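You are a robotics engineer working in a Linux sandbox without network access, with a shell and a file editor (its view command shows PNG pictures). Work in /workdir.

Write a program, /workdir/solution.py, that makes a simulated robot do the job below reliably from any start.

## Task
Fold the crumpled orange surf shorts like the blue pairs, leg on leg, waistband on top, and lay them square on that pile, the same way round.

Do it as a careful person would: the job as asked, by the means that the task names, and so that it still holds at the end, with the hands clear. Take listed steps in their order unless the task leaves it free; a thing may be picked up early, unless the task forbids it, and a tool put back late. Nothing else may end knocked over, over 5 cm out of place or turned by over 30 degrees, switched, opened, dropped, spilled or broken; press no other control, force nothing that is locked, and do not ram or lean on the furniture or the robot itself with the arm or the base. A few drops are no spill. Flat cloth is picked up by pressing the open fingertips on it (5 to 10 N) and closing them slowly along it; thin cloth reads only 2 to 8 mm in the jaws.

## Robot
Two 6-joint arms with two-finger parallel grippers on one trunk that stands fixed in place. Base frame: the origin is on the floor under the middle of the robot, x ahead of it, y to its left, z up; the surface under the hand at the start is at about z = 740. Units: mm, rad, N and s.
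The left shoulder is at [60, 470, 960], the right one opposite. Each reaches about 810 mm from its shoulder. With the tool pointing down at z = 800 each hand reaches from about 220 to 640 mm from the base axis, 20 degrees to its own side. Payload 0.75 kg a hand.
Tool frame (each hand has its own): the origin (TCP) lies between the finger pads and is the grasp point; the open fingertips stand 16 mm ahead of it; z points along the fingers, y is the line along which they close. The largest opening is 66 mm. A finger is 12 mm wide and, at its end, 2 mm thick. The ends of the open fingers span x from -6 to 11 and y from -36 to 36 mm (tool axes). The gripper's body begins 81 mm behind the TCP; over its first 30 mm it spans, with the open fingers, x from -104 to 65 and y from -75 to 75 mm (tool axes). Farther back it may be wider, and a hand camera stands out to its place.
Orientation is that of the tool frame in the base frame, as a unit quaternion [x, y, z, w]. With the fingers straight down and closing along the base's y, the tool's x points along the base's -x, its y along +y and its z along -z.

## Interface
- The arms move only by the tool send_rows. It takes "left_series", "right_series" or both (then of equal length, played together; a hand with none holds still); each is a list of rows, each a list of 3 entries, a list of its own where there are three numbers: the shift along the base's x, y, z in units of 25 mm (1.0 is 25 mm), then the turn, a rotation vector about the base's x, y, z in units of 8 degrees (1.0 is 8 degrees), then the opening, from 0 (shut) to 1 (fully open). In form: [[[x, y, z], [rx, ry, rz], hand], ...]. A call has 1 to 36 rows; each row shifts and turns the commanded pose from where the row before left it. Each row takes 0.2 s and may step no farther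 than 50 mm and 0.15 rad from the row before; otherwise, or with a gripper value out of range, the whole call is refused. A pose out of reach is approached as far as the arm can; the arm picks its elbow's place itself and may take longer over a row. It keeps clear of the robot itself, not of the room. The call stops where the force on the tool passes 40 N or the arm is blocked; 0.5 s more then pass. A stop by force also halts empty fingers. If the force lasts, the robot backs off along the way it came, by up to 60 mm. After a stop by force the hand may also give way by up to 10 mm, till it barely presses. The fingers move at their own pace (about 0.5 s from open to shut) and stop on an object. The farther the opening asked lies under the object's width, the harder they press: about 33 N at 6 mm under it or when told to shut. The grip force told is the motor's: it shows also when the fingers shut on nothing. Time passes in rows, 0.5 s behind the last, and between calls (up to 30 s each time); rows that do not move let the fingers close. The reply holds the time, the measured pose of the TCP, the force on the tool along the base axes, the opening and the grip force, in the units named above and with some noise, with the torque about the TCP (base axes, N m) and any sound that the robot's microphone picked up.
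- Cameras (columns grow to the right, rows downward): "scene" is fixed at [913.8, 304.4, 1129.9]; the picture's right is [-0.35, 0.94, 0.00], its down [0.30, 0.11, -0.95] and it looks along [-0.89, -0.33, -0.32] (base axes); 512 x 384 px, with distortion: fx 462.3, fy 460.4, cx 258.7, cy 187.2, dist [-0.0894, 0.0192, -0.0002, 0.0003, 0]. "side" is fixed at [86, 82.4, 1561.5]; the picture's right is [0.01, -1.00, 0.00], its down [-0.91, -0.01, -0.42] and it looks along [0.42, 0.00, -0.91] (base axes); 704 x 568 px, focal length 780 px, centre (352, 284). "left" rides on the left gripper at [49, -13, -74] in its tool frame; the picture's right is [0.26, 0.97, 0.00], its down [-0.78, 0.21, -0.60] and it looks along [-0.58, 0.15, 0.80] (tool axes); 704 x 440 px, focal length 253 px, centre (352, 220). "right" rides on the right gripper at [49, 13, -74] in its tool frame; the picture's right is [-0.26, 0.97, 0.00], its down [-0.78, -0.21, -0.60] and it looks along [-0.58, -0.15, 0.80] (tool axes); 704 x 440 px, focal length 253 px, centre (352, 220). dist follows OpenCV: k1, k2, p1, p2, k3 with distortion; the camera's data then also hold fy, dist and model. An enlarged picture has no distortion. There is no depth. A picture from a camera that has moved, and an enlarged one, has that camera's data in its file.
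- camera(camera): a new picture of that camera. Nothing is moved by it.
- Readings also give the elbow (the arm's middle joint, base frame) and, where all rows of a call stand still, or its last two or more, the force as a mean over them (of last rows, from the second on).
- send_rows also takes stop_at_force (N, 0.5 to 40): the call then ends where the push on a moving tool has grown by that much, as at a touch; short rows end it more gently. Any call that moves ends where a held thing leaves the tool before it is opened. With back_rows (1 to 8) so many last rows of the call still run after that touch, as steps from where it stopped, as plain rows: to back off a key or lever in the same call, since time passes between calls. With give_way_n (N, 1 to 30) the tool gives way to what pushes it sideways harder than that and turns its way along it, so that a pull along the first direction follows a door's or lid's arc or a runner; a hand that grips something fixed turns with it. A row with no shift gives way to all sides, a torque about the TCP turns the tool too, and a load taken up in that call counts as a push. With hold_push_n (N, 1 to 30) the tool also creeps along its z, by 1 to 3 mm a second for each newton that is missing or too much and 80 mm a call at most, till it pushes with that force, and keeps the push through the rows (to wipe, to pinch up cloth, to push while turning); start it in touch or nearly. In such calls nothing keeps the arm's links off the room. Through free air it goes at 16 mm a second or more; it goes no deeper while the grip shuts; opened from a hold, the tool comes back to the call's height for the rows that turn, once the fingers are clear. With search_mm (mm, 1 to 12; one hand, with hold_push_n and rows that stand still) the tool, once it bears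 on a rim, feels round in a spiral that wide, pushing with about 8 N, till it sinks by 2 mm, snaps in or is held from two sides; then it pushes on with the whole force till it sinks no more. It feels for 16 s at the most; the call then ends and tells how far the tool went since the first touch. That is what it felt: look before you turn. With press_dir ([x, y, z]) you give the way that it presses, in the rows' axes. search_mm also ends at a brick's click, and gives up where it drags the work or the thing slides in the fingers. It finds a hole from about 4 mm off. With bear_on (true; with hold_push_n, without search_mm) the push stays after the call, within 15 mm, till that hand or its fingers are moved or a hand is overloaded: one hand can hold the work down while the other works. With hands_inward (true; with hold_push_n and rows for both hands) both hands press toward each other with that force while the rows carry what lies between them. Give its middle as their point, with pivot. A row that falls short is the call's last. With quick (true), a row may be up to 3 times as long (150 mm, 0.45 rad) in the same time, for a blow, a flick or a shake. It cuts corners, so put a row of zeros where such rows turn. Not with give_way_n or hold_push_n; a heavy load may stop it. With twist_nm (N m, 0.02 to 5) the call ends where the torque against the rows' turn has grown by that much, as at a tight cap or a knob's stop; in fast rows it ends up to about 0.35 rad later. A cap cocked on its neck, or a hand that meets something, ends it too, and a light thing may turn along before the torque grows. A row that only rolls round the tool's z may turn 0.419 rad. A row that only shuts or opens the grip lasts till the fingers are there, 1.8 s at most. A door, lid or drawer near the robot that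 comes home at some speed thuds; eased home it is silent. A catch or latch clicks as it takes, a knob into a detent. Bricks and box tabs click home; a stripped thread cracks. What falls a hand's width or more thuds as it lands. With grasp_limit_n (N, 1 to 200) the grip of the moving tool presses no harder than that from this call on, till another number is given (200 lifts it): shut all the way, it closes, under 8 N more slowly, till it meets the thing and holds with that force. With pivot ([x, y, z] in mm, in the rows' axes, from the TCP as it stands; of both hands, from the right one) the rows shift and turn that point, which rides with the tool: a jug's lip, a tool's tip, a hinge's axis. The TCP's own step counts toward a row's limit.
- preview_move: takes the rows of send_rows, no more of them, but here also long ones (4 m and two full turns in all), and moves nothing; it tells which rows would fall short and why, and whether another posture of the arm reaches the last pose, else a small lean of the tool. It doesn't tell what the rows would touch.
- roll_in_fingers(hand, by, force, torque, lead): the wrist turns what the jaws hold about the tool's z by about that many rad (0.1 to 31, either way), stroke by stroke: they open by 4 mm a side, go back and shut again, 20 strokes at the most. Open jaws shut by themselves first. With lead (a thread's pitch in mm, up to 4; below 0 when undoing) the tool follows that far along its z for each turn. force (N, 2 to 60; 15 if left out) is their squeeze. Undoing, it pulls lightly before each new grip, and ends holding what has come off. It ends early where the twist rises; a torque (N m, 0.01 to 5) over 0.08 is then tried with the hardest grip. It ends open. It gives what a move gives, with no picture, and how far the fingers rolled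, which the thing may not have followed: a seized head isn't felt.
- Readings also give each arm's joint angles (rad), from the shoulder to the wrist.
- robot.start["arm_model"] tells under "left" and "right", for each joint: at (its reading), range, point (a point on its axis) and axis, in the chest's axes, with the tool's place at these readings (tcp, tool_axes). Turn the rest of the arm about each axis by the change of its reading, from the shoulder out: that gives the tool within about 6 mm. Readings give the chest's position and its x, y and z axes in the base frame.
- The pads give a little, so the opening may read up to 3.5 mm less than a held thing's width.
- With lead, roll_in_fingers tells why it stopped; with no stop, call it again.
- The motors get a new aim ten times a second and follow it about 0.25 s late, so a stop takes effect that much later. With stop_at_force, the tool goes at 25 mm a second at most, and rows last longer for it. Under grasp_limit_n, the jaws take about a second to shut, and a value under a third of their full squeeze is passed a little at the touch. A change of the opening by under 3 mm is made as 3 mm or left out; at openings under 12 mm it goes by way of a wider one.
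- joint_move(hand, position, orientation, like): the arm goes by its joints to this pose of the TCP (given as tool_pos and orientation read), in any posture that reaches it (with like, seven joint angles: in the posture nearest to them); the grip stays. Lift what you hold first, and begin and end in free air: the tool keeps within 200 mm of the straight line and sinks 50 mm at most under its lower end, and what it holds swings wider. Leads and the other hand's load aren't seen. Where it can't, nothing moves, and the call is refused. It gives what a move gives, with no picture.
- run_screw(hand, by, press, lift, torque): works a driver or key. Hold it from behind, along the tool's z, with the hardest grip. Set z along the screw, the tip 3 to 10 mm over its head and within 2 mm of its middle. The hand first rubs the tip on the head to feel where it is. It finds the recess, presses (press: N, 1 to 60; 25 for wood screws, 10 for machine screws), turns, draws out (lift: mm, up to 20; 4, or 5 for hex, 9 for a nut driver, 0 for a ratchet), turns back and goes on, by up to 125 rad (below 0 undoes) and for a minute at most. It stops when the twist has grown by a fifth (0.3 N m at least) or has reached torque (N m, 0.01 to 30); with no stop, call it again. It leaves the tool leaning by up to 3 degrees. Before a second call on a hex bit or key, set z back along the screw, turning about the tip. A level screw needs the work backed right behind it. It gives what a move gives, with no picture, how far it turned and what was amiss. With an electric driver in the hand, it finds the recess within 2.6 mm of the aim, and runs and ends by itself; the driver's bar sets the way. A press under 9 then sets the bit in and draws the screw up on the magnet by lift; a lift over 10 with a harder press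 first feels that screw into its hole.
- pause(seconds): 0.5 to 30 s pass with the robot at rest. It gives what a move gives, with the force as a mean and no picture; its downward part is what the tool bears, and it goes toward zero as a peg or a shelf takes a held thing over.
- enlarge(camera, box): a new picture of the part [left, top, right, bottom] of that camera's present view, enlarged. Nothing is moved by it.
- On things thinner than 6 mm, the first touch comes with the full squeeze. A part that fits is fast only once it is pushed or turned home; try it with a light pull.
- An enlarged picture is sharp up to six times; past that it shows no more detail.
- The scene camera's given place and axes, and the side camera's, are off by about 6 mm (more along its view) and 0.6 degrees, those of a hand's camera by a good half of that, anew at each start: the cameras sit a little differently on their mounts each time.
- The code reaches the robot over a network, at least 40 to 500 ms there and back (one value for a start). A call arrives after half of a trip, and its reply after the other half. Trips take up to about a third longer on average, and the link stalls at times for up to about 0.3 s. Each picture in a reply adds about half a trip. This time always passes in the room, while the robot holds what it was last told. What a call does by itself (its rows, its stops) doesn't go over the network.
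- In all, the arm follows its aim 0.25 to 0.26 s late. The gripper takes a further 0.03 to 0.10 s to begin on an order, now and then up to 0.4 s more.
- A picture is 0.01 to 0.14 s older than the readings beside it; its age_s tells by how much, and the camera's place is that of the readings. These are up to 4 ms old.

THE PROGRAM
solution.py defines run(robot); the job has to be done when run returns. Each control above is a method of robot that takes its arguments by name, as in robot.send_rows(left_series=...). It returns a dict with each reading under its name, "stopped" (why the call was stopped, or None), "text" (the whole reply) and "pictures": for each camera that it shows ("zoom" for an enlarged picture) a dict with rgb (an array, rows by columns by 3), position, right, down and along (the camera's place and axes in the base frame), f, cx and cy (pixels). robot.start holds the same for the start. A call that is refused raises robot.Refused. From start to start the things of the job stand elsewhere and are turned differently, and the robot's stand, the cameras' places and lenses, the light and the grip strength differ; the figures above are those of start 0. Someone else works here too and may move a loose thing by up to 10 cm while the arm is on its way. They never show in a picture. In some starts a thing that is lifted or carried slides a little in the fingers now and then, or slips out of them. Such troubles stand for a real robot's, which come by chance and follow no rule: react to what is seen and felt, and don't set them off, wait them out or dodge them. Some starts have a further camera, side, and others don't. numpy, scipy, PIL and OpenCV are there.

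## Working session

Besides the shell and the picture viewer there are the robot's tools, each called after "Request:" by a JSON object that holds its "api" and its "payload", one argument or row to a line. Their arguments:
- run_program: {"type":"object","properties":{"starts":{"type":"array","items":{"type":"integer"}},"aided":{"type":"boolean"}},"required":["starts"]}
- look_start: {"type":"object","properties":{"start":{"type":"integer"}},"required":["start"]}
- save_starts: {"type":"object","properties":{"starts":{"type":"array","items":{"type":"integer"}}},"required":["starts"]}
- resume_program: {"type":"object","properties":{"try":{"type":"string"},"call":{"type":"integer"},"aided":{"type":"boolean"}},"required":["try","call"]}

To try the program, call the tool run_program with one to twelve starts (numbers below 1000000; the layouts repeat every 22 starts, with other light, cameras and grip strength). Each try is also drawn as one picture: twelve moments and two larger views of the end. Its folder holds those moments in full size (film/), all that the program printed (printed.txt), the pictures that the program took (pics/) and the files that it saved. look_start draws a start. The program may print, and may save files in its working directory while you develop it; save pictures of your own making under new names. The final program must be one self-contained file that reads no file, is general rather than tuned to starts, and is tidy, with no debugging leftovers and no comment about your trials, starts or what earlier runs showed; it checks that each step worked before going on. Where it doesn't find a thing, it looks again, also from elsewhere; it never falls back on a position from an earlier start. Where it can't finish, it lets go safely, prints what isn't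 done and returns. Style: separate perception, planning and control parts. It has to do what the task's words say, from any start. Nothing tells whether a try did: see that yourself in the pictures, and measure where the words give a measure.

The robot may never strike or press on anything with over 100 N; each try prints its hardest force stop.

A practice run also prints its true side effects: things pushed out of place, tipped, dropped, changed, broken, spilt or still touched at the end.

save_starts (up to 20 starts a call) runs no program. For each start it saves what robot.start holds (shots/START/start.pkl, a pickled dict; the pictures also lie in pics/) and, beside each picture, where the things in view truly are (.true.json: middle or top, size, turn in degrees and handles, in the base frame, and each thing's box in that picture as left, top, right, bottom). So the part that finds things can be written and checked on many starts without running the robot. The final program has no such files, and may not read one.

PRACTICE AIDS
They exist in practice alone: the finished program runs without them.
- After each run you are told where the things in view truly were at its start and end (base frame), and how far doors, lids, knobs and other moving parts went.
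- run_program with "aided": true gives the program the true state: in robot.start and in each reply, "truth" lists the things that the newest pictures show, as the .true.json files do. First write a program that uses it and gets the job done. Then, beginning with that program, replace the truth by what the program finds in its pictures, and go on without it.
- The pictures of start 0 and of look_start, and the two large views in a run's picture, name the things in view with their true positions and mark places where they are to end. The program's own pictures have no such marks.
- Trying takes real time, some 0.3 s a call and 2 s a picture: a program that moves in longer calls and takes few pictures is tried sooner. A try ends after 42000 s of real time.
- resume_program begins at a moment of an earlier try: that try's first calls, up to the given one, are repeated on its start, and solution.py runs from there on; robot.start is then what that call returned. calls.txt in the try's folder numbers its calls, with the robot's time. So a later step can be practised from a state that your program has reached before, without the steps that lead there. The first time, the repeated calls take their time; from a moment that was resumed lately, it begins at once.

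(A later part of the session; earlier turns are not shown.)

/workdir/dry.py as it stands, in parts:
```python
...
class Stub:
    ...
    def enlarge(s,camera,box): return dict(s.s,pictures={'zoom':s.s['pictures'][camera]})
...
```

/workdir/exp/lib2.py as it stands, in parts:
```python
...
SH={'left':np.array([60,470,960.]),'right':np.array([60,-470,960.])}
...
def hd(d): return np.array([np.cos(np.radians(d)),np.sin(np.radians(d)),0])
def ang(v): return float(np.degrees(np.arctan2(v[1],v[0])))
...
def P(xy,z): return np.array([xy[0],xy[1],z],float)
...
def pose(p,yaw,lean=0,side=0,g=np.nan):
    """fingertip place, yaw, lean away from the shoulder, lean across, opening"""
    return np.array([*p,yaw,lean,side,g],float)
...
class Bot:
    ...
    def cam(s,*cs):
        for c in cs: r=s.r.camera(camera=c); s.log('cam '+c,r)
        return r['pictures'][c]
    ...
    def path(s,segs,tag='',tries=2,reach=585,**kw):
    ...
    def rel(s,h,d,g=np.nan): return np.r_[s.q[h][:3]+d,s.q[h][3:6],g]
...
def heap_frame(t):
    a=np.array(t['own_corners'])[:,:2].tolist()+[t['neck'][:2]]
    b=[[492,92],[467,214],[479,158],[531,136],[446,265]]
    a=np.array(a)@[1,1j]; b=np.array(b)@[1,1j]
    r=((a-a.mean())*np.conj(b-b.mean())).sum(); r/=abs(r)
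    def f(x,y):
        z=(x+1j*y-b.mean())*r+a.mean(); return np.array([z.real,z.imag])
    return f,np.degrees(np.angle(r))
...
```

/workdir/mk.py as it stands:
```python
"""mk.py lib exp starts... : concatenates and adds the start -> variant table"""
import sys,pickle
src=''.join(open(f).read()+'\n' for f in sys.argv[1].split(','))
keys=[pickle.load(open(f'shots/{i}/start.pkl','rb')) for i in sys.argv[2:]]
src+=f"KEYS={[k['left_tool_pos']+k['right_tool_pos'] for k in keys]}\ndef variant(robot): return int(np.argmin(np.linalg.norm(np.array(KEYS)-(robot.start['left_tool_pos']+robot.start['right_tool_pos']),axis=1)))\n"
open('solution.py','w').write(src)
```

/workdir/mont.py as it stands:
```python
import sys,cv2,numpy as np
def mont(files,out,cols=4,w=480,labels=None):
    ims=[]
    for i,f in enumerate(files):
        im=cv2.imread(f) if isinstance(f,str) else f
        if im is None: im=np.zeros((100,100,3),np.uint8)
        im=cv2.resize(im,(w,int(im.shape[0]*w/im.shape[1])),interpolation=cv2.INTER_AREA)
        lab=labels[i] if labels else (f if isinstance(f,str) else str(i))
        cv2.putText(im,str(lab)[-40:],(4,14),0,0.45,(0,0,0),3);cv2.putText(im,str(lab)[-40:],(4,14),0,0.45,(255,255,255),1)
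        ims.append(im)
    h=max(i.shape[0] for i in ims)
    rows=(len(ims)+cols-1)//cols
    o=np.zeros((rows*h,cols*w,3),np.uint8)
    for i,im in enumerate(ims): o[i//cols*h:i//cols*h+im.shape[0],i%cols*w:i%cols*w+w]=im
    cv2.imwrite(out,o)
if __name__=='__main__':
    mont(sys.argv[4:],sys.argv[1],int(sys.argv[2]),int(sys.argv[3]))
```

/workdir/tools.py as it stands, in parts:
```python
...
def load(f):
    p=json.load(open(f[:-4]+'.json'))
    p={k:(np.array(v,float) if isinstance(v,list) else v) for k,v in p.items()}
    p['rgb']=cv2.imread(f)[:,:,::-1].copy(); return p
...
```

View /workdir/tmp/m1.png

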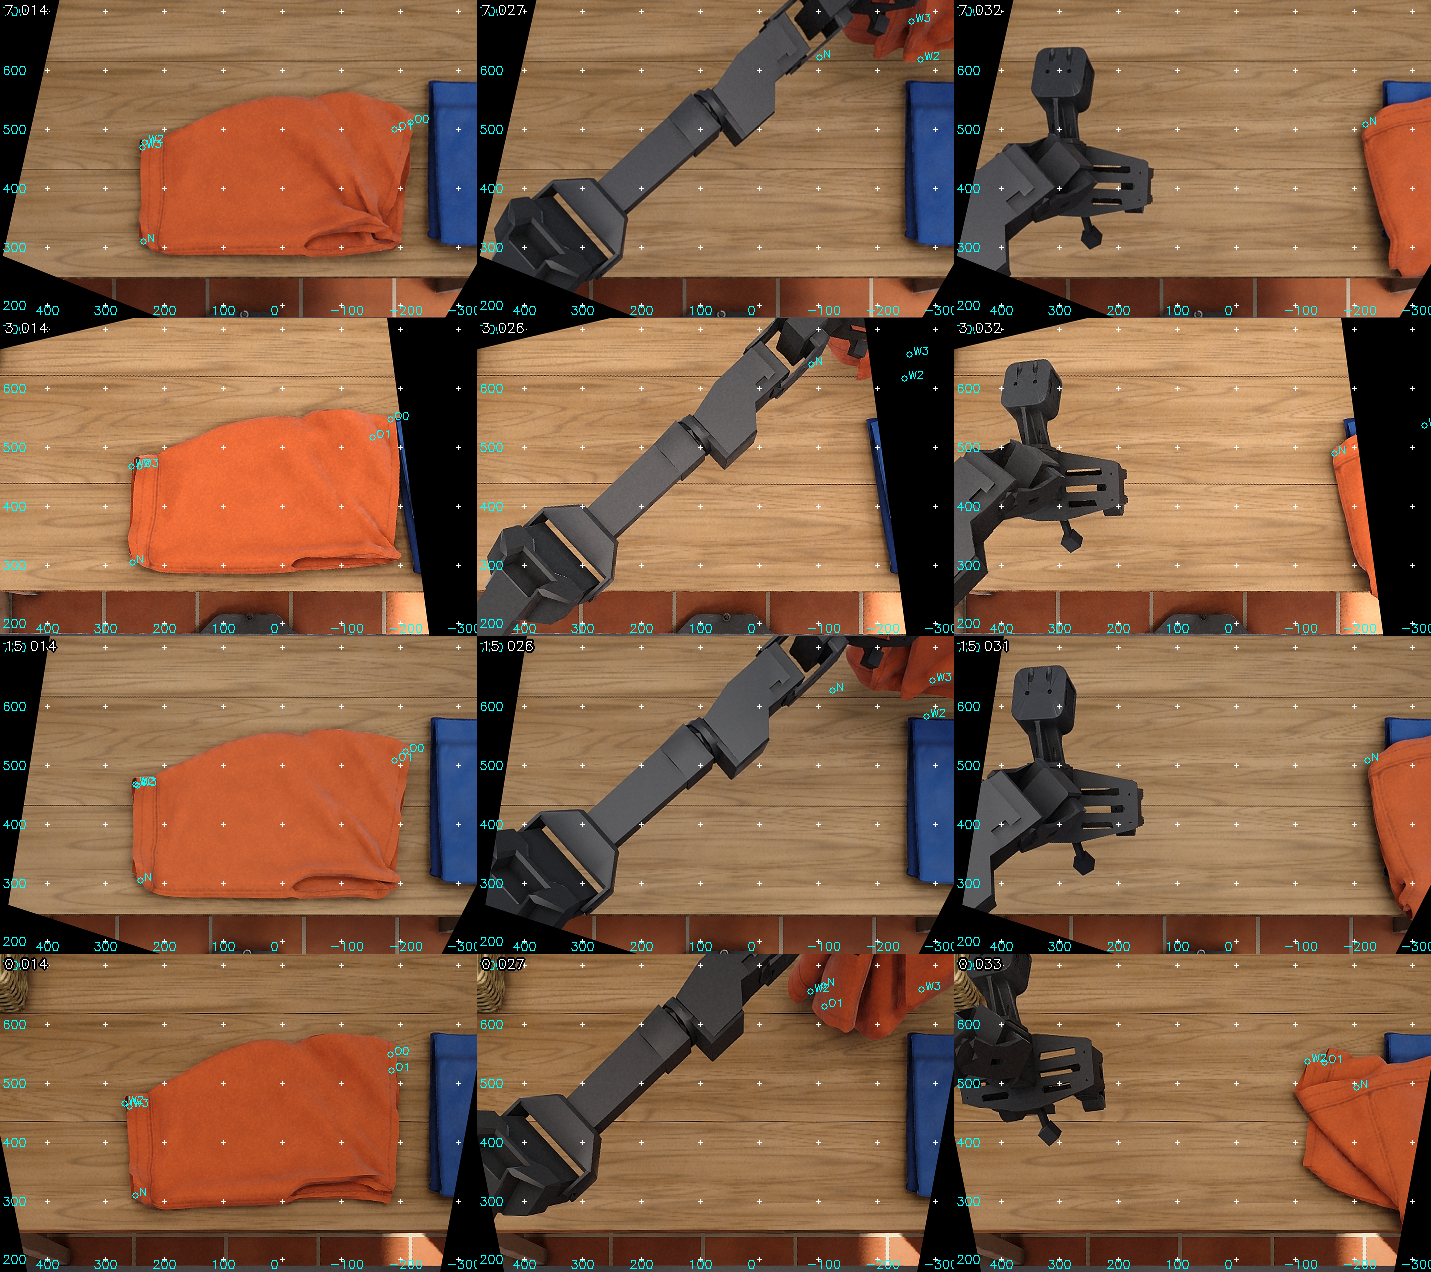

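View /workdir/tmp/a2.png

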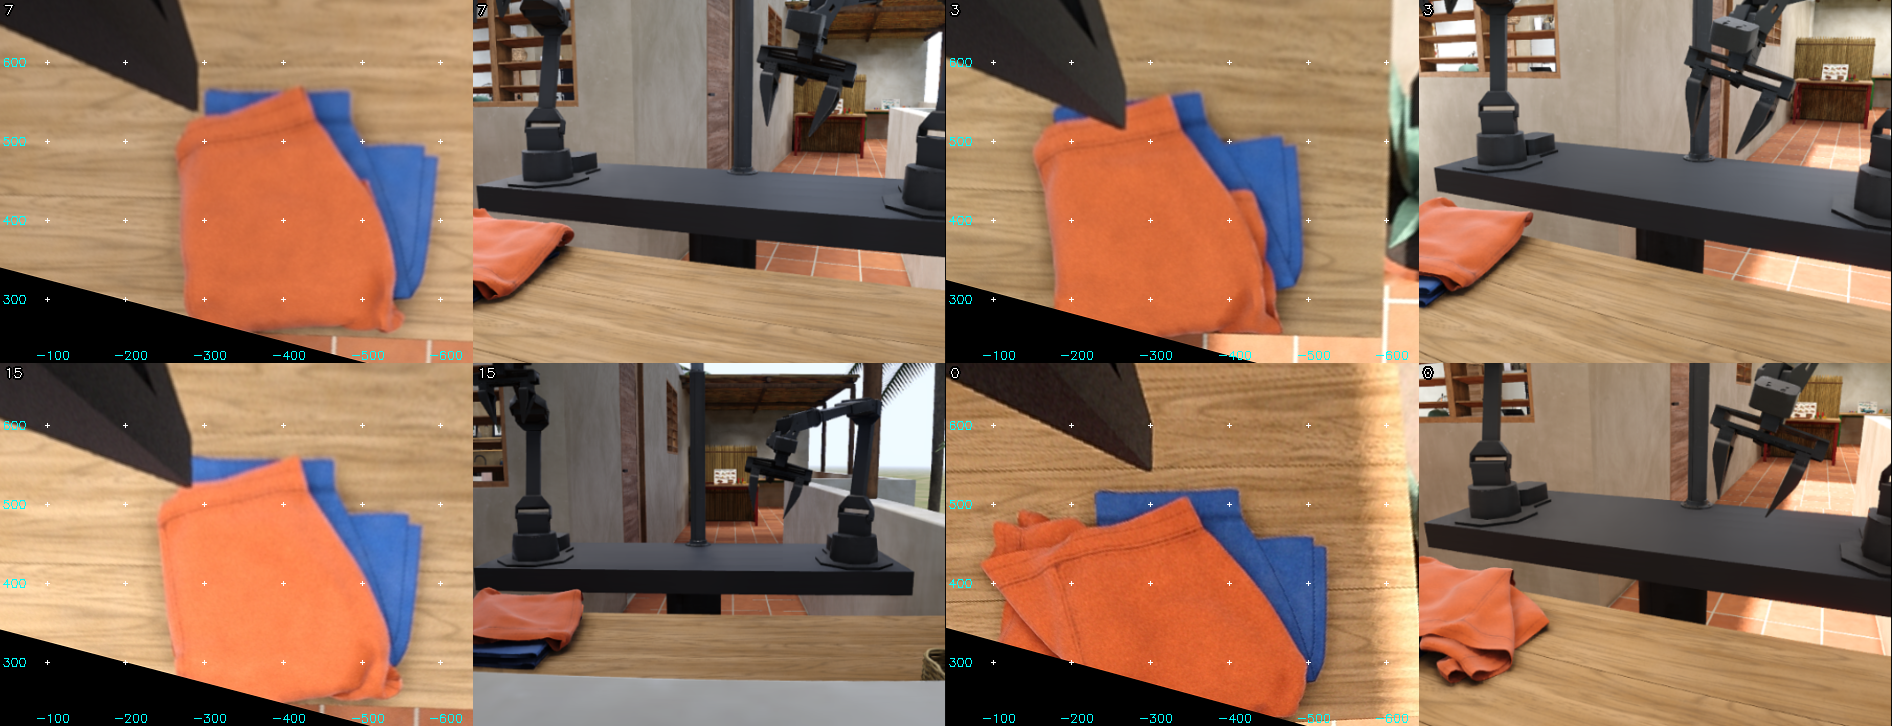

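```bash
cd /workdir && ls runs/002_start1/pics runs/004_start0/pics runs/005_start0/pics | grep png | tr '\n' ' '; ls tmp | head -80; cat tmp/lay.py; python tmp/lay.py
```

```text
000_left.png 000_right.png 000_scene.png 000_side.png 000_left.png 000_right.png 000_scene.png 000_side.png 002_right.png 003_side.png 004_zoom.png 006_right.png 009_right.png 010_zoom.png 012_right.png 015_right.png 000_left.png 000_right.png 000_scene.png 000_side.png 008_side.png 009_left.png 011_side.png 012_scene.png 014_side.png 015_scene.png 016_right.png a1.png
a2.png
lay.py
log.jsonl
m1.png
m2.png
r1stat.py
top.log
import json,sys
sys.path.insert(0,'exp')
from lib2 import *
import pickle
for s in range(22):
    T=[];
    for c in ('side','scene','left','right'):
        try: T+=json.load(open(f'shots/{s}/pics/000_{c}.true.json'))['things']
        except: pass
    t=[x for x in T if x['name'].startswith('orange')][0]; f,a=heap_frame(t); bl=[x for x in T if 'blue' in x['name'] and x['centre'][2]>758]
    l=f(305,90); n=f(440,248); d=pickle.load(open(f'shots/{s}/start.pkl','rb'))
    print(s,'a%.0f'%a,'lobe',l.round(),'dR %.0f'%np.hypot(*(l-SH[Rr][:2])),'bear %.0f'%ang(P(l,0)-SH[Rr]),'neck',n.round(),'dL %.0f'%np.hypot(*(n-SH[L][:2])),bl[0]['centre'] if bl else None,list(d['pictures']),d['chest position'])
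0 a0 lobe [305.  90.] dR 611 bear 66 neck [440. 248.] dL 440 [436.0, -410.0, 764.0] ['scene', 'right', 'left', 'side'] [0.2, 0.1, 960.0]
1 a-18 lobe [329.  86.] dR 618 bear 64 neck [505. 196.] dL 523 None ['scene', 'right', 'left', 'side'] [-0.2, -0.1, 960.0]
2 a-26 lobe [326. 148.] dR 673 bear 67 neck [516. 231.] dL 515 [436.0, -410.0, 764.0] ['scene', 'right', 'left', 'side'] [0.1, 0.2, 959.9]
3 a-16 lobe [332.  73.] dR 608 bear 63 neck [506. 188.] dL 528 [436.0, -360.0, 764.0] ['scene', 'right', 'left', 'side'] [0.0, -0.1, 959.9]
4 a-28 lobe [376.  96.] dR 648 bear 61 neck [569. 173.] dL 589 [436.0, -410.0, 764.0] ['scene', 'right', 'left', 'side'] [-0.0, -0.1, 960.1]
5 a-6 lobe [340. -12.] dR 537 bear 59 neck [491. 131.] dL 549 [436.0, -410.0, 764.0] ['scene', 'right', 'left', 'side'] [-0.1, -0.1, 960.2]
6 a0 lobe [309.   6.] dR 537 bear 62 neck [444. 164.] dL 491 None ['scene', 'right', 'left', 'side'] [0.2, -0.2, 960.2]
7 a-2 lobe [349. -10.] dR 543 bear 58 neck [489. 143.] dL 540 [436.0, -410.0, 764.0] ['scene', 'right', 'left', 'side'] [0.1, 0.0, 960.1]
8 a-14 lobe [309.  96.] dR 619 bear 66 neck [479. 216.] dL 490 [436.0, -410.0, 764.0] ['scene', 'right', 'left', 'side'] [0.1, 0.1, 960.0]
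9 a6 lobe [344. 112.] dR 648 bear 64 neck [461. 284.] dL 442 [436.0, -310.0, 764.0] ['scene', 'right', 'left', 'side'] [0.1, -0.0, 960.1]
10 a-13 lobe [322.  23.] dR 558 bear 62 neck [488. 147.] dL 536 None ['scene', 'right', 'left', 'side'] [-0.1, 0.1, 960.1]
11 a-18 lobe [327.  76.] dR 608 bear 64 neck [505. 183.] dL 529 [436.0, -410.0, 764.0] ['scene', 'right', 'left', 'side'] [0.1, -0.1, 960.1]
12 a-9 lobe [349.  -6.] dR 547 bear 58 neck [508. 128.] dL 564 [436.0, -410.0, 764.0] ['scene', 'right', 'left', 'side'] [-0.1, 0.2, 960.1]
13 a-23 lobe [358. 160.] dR 697 bear 65 neck [545. 251.] dL 532 [486.0, -360.0, 764.0] ['scene', 'right', 'left', 'side'] [-0.2, 0.0, 959.9]
14 a-18 lobe [307. 145.] dR 663 bear 68 neck [484. 254.] dL 476 None ['scene', 'right', 'left', 'side'] [-0.0, -0.1, 960.0]
15 a-5 lobe [325.  51.] dR 585 bear 63 neck [473. 197.] dL 496 [436.0, -410.0, 764.0] ['scene', 'right', 'left', 'side'] [0.1, 0.1, 960.0]
16 a7 lobe [322.  45.] dR 578 bear 63 neck [437. 218.] dL 454 [436.0, -410.0, 764.0] ['scene', 'right', 'left', 'side'] [0.0, 0.1, 959.8]
17 a-7 lobe [296. 111.] dR 627 bear 68 neck [449. 252.] dL 446 [436.0, -310.0, 764.0] ['scene', 'right', 'left', 'side'] [-0.1, -0.2, 959.9]
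18 a-12 lobe [335.  20.] dR 562 bear 61 neck [500. 146.] dL 546 [436.0, -410.0, 764.0] ['scene', 'right', 'left', 'side'] [0.0, -0.0, 960.0]
19 a4 lobe [317. 157.] dR 678 bear 68 neck [440. 324.] dL 407 [436.0, -310.0, 764.0] ['scene', 'right', 'left', 'side'] [0.2, 0.0, 959.8]
20 a-19 lobe [310. 221.] dR 735 bear 70 neck [489. 327.] dL 452 [436.0, -310.0, 764.0] ['scene', 'right', 'left', 'side'] [-0.0, 0.1, 959.8]
21 a-24 lobe [343. 107.] dR 642 bear 64 neck [530. 197.] dL 543 [436.0, -360.0, 764.0] ['scene', 'right', 'left', 'side'] [-0.1, -0.1, 960.1]
```

```bash
cd /workdir && python -c "
from mont import mont
import glob
F=['runs/004_start0/pics/'+x for x in '002_right.png 004_zoom.png 006_right.png 009_right.png 010_zoom.png 012_right.png 015_right.png 003_side.png'.split()]
mont(F,'tmp/m2.png',3,640)
"
```

```text
(no output)
```

View /workdir/tmp/m2.png

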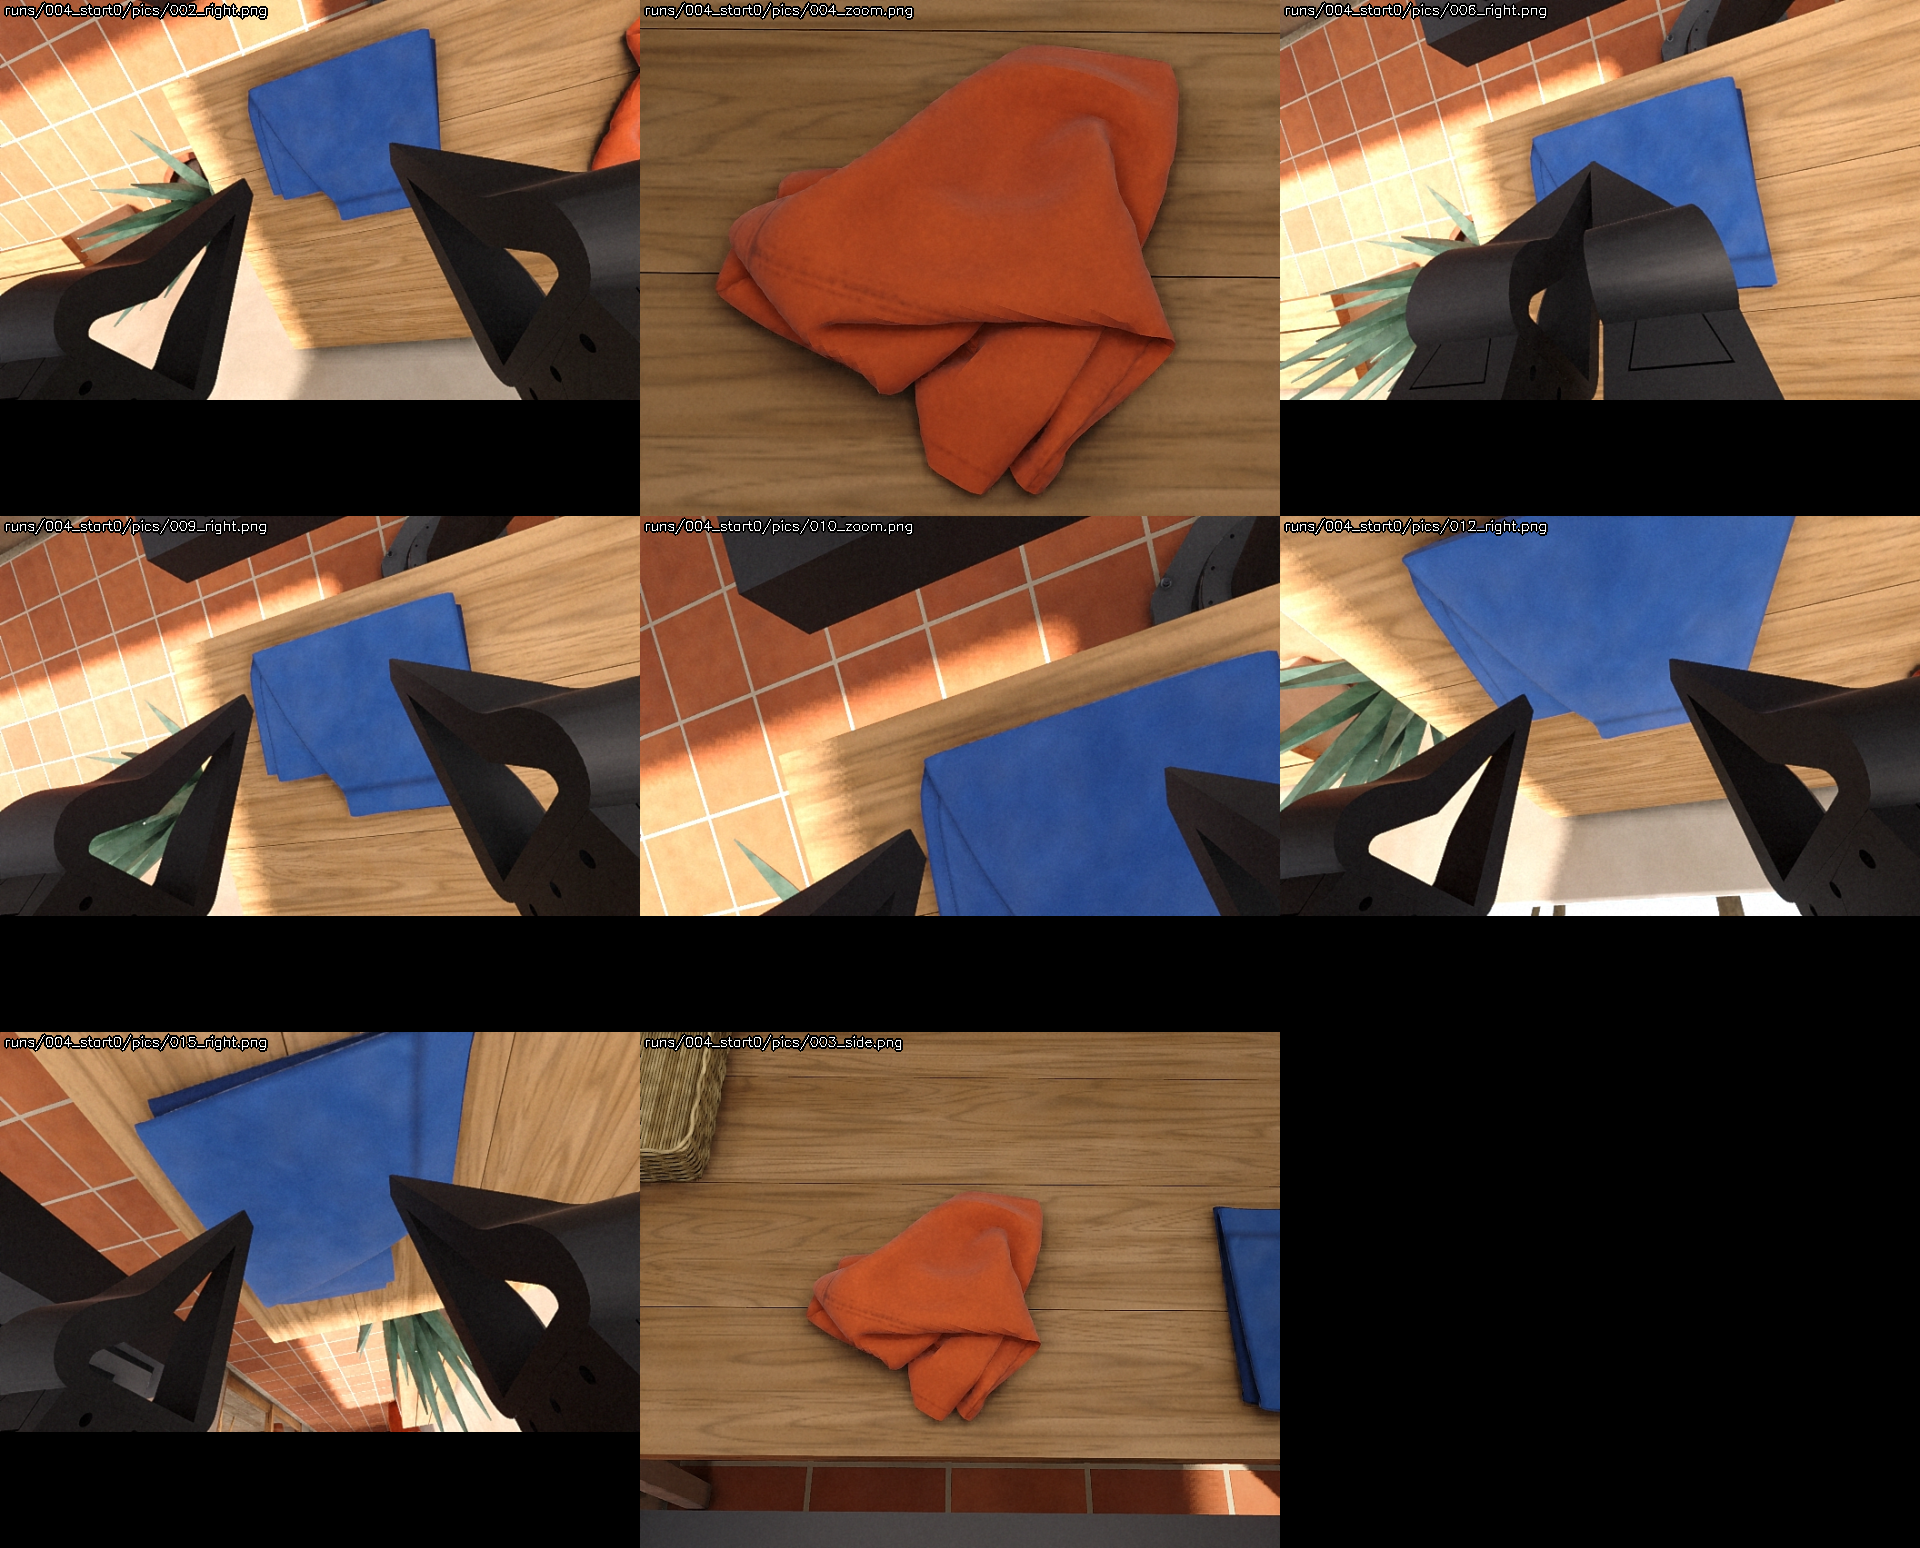

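```bash
cd /workdir && cat > exp/e8.py <<'EOF'
def aimed(h,p,t,yaw):
    d=np.array(t,float)-p; b=ang(np.array(p)-SH[h]); v=np.degrees(np.arctan2(np.hypot(*d[:2]),-d[2]))*hd(ang(d)); return pose(p,yaw,v@hd(b),v@hd(b+90),1)
def proj(p,X):
    d=np.asarray(X,float)-np.array(p['position']); z=d@np.array(p['along']); return np.stack([p['cx']+p['f']*(d@np.array(p['right']))/z,p['cy']+p['f']*(d@np.array(p['down']))/z],-1)
def shot(b,h,X,w=110):
    p=b.cam(h); u=proj(p,X); print(h,u)
    u=np.clip(u,[w,w*.625],[704-w,440-w*.625]); b.r.enlarge(camera=h,box=[int(u[0]-w),int(u[1]-w*.625),int(u[0]+w),int(u[1]+w*.625)])
def run(robot):
    b=Bot(robot); f,a=heap_frame(b.tr); N=P(f(440,258),758); Lb=P(f(305,90),750)
    b.path([(1,{Rr:pose([330,-250,980],60,g=1)})],quick=True)
    # left: from +y, low
    for p,t,yaw in [(N+[0,75,20],N+[0,-10,-90],90),(N+[10,60,40],N+[10,-10,-60],60),(N+[20,10,60],N+[20,10,0],-10),(N+[-40,70,15],N+[0,0,-80],-100)]:
        b.path([(1,{L:aimed(L,p+[0,0,120],t+[0,0,120],yaw)}),(3,{L:aimed(L,p,t,yaw)}),(1,{})],quick=True); shot(b,L,N,130); b.path([(1,{L:b.rel(L,[0,0,120])})],quick=True)
    b.path([(1,{L:pose([330,400,1000],0,g=1)})],quick=True)
    for p,t,yaw in [(Lb+[20,-10,70],Lb+[20,-10,0],15),(Lb+[-50,20,40],Lb+[-20,20,-80],130),(Lb+[-50,-50,40],Lb+[-20,-20,-80],170)]:
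        b.path([(1,{Rr:aimed(Rr,p+[0,0,120],t+[0,0,120],yaw)}),(3,{Rr:aimed(Rr,p,t,yaw)}),(1,{})],quick=True); shot(b,Rr,Lb,130); b.path([(1,{Rr:b.rel(Rr,[0,0,120])})],quick=True)
EOF
python mk.py exp/lib2.py,exp/e8.py 7 && python dry.py 7
```

```text
== start 7
left [258.9 149.9]
left [258.9 149.9]
left [258.9 149.9]
  PLAN  left reach 541 q4 -97.0 -3.0 q5 24.0 77.0 q6 -169.0 7.0
left [258.9 149.9]
right [448.   73.6]
right [448.   73.6]
right [448.   73.6]
```

Request:
{"api": "run_program", "payload": {
  "starts": [7],
  "aided": true
}}

```text
start 7: the program ran to its end; ended at 33 s after 30 calls; force stops 0; side effects: none; picture: runs/012_start7/film.png
truly, at the start (base frame, mm): orange surf shorts middle [488.0, 18.0, 767.0], its own corners (two of the hem, then the upper outer ends) [[536.0, -14.0, 741.0], [515.0, 108.0, 741.0], [525.0, 51.0, 753.0], [576.0, 28.0, 741.0]], the middle of its top edge [496.0, 160.0, 773.0], 24% lying open; folded blue shorts middle [436.0, -410.0, 764.0], turned -89.0 degrees; folded blue shorts middle [428.0, -413.0, 748.0], turned -91.0 degrees
truly, at the end (base frame, mm): orange surf shorts middle [488.0, 18.0, 767.0], its own corners (two of the hem, then the upper outer ends) [[536.0, -14.0, 741.0], [515.0, 108.0, 741.0], [525.0, 51.0, 753.0], [576.0, 28.0, 741.0]], the middle of its top edge [496.0, 160.0, 773.0], 24% lying open; folded blue shorts middle [436.0, -410.0, 764.0], turned -89.0 degrees; folded blue shorts middle [428.0, -413.0, 748.0], turned -91.0 degrees
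left [375.2  44.2]
left [359.8  78.7]
left [336.4 101.5]
  PLAN  left reach 541 q4 -97.0 -3.0 q5 24.0 77.0 q6 -169.0 7.0
left [382.9 194.5]
right [373.9  99.1]
right [293.2  76. ]
right [257.1  97.6]
```

```bash
cd /workdir && python -c "
from mont import mont
import glob
F=sorted(glob.glob('runs/012_start7/pics/*zoom.png'))
mont(F,'tmp/m2.png',3,620)
"
```

```text
(no output)
```

View /workdir/tmp/m2.png

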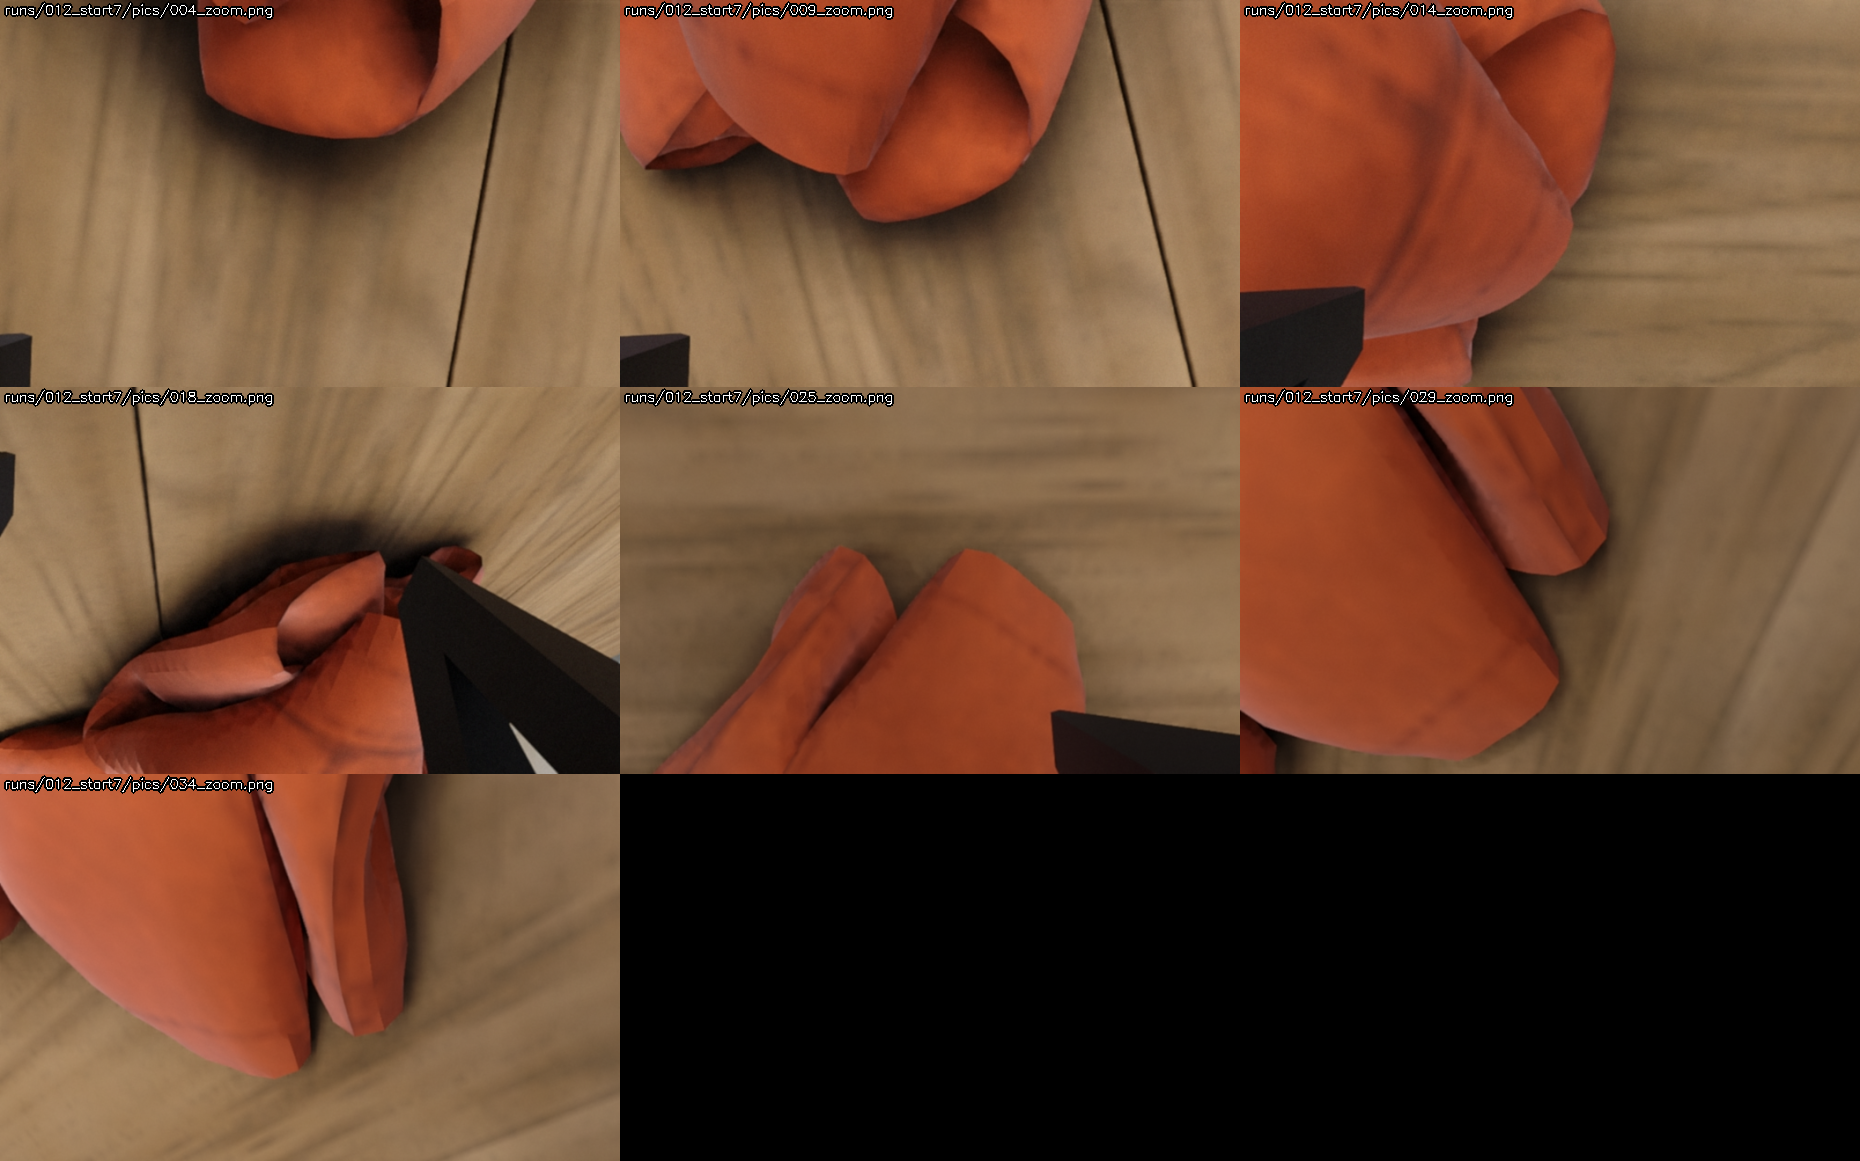

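```bash
cd /workdir && cat > tmp/col.py <<'EOF'
import sys; sys.path.insert(0,'.')
from tools import *
ims=[];labs=[]
for s in [0,3,7,11,12,13,14,15,16,17,19,21]:
    for k in ('002_left','003_right'):
        p=load(f'runs/011_start{s}/pics/{k}.png'); ims.append(p['rgb'][:260,120:600,::-1].copy()); labs.append(f'{s} {k}')
mont(ims,'tmp/m2.png',6,320,labs)
EOF
python tmp/col.py
```

```text
Traceback (most recent call last):
  File "/workdir/tmp/col.py", line 6, in <module>
    p=load(f'runs/011_start{s}/pics/{k}.png'); ims.append(p['rgb'][:260,120:600,::-1].copy()); labs.append(f'{s} {k}')
  File "/workdir/tools.py", line 5, in load
    p=json.load(open(f[:-4]+'.json'))
                ~~~~^^^^^^^^^^^^^^^^
FileNotFoundError: [Errno 2] No such file or directory: 'runs/011_start14/pics/002_left.json'
```

View /workdir/tmp/m2.png

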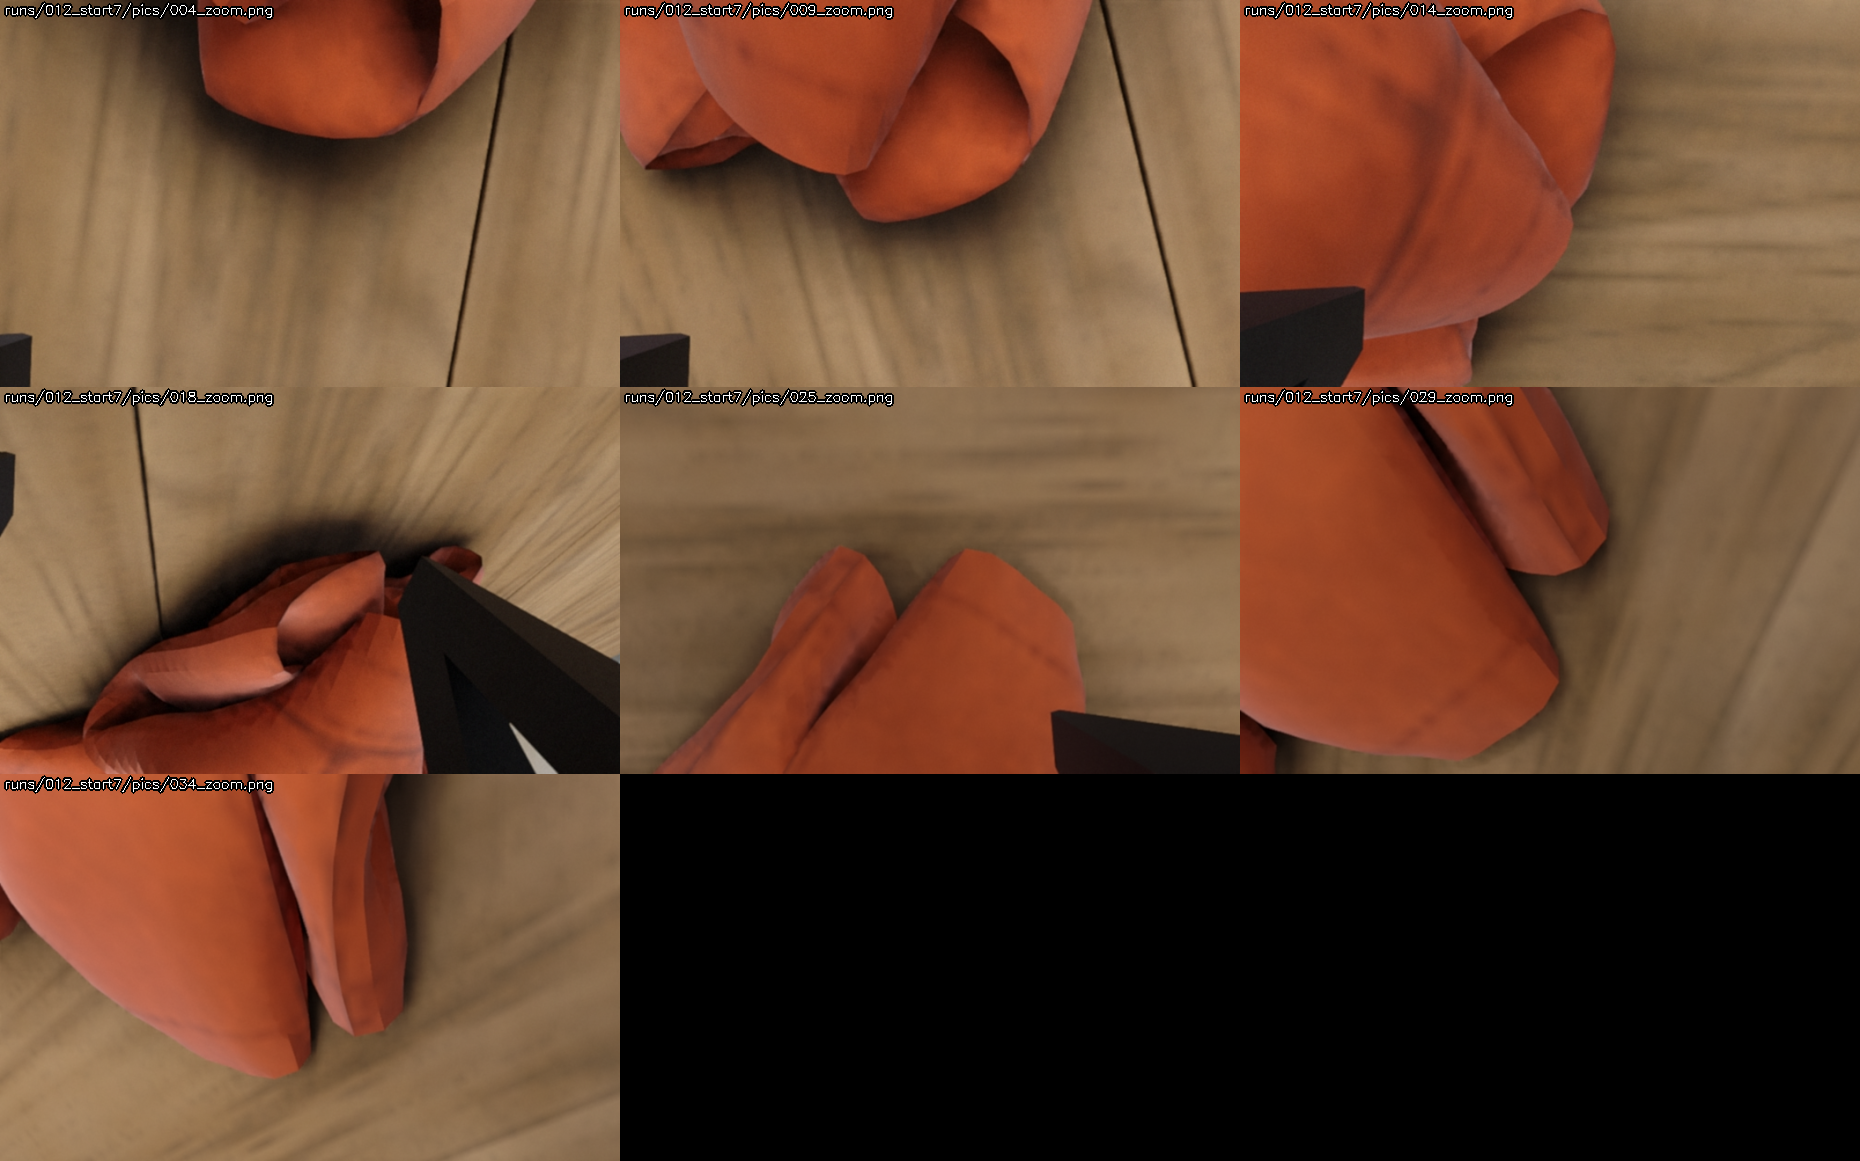

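```bash
cd /workdir && cat > tmp/col.py <<'EOF'
import sys; sys.path.insert(0,'.')
from tools import *
ims=[];labs=[]
for s in [0,3,7,11,12,13,14,15,16,17,19,21]:
    for k in ('left','right'):
        p=load(sorted(glob.glob(f'runs/011_start{s}/pics/*{k}.png'))[1]); ims.append(p['rgb'][:260,120:600,::-1].copy()); labs.append(f'{s} {k}')
mont(ims,'tmp/m2.png',6,300,labs)
# the given camera mounts and the finger tips
from scipy.spatial.transform import Rotation as Rot
for h in('left','right'):
  for s in range(0,40,4):
    st=pickle.load(open(f'shots/{s}/start.pkl','rb')); p=st['pictures'][h]; R=Rot.from_quat(st[h+'_orientation']).as_matrix(); t=np.array(st[h+'_tool_pos'])
    im=np.asarray(p['rgb']).astype(float); d=cv2.morphologyEx((im.max(2)<70).astype(np.uint8),cv2.MORPH_OPEN,np.ones((2,2),np.uint8))
    q={k:np.array(v,float) if isinstance(v,list) else v for k,v in p.items()}
    print(h,s,R.T@(q['position']-t),(R.T@q['along']*100),p['f'],p['cx'],p['cy'],[proj(q,t+R@np.array([6,y,16])) for y in(-33,33)],[k for k in p if k not in('rgb','position','right','down','along','f','cx','cy')])
EOF
python tmp/col.py
```

```text
left 0 [ 48.3 -12.7 -73.6] [-57.8  15.3  80.2] 252.9 352.0 220.0 [array([269.4, 152.4]), array([433.7, 192.3])] ['age_s']
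left 4 [ 48.2 -13.6 -73.8] [-57.5  15.5  80.3] 252.9 352.0 220.0 [array([271.2, 152.8]), array([434.9, 192.7])] ['age_s']
left 8 [ 49.3 -12.5 -73.7] [-57.5  15.2  80.4] 252.9 352.0 220.0 [array([268.9, 155.4]), array([432.3, 194.7])] ['age_s']
left 12 [ 48.7 -13.3 -73.9] [-57.8  15.3  80.2] 252.9 352.0 220.0 [array([271.1, 153.5]), array([434.4, 193. ])] ['age_s']
left 16 [ 48.9 -12.3 -73.4] [-57.8  15.2  80.2] 252.9 352.0 220.0 [array([268.3, 153.7]), array([432.6, 193.2])] ['age_s']
left 20 [ 48.6 -12.5 -73.7] [-57.5  15.2  80.4] 252.9 352.0 220.0 [array([268.9, 153.7]), array([432.8, 193.3])] ['age_s']
left 24 [ 49.1 -12.6 -73.5] [-57.6  15.4  80.3] 252.9 352.0 220.0 [array([268.3, 154.9]), array([432.1, 194. ])] ['age_s']
left 28 [ 49.  -12.7 -73.5] [-57.8  15.3  80.2] 252.9 352.0 220.0 [array([269.2, 154.2]), array([433. , 193.8])] ['age_s']
left 32 [ 48.  -12.6 -73.9] [-57.7  15.3  80.2] 252.9 352.0 220.0 [array([269.5, 151.1]), array([433.7, 191.3])] ['age_s']
left 36 [ 48.8 -12.8 -73.5] [-57.8  15.2  80.2] 252.9 352.0 220.0 [array([269.5, 153.7]), array([433.5, 193.2])] ['age_s']
right 0 [ 49.2  13.  -73.8] [-57.6 -15.3  80.3] 252.9 352.0 220.0 [array([270.9, 194.6]), array([433.9, 155.2])] ['age_s']
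right 4 [ 48.3  13.6 -73.5] [-57.6 -15.3  80.3] 252.9 352.0 220.0 [array([268.4, 193.5]), array([432.2, 153.7])] ['age_s']
right 8 [ 46.8  11.3 -71.1] [-57.5 -15.3  80.3] 252.9 352.0 220.0 [array([270.5, 192.2]), array([440.4, 150.8])] ['age_s']
right 12 [ 47.9  12.9 -74. ] [-57.8 -15.4  80.2] 252.9 352.0 220.0 [array([270. , 190.9]), array([434. , 150.9])] ['age_s']
right 16 [ 49.3  12.  -73.8] [-57.7 -15.3  80.2] 252.9 352.0 220.0 [array([273.1, 193.9]), array([436.6, 154.3])] ['age_s']
right 20 [ 49.8  12.6 -73.6] [-57.6 -15.2  80.3] 252.9 352.0 220.0 [array([272.2, 195.7]), array([435.1, 156.7])] ['age_s']
right 24 [ 46.8  11.  -71. ] [-57.6 -15.3  80.3] 252.9 352.0 220.0 [array([271. , 191.9]), array([441.2, 150.3])] ['age_s']
right 28 [ 49.1  12.4 -73.6] [-57.7 -15.3  80.2] 252.9 352.0 220.0 [array([272. , 193.9]), array([435.7, 154.5])] ['age_s']
right 32 [ 49.4  13.2 -73.6] [-57.8 -15.3  80.1] 252.9 352.0 220.0 [array([270.3, 194.6]), array([433.3, 155.3])] ['age_s']
right 36 [ 49.1  12.5 -73.7] [-57.6 -15.5  80.2] 252.9 352.0 220.0 [array([272.5, 193.5]), array([436.1, 154.3])] ['age_s']
```

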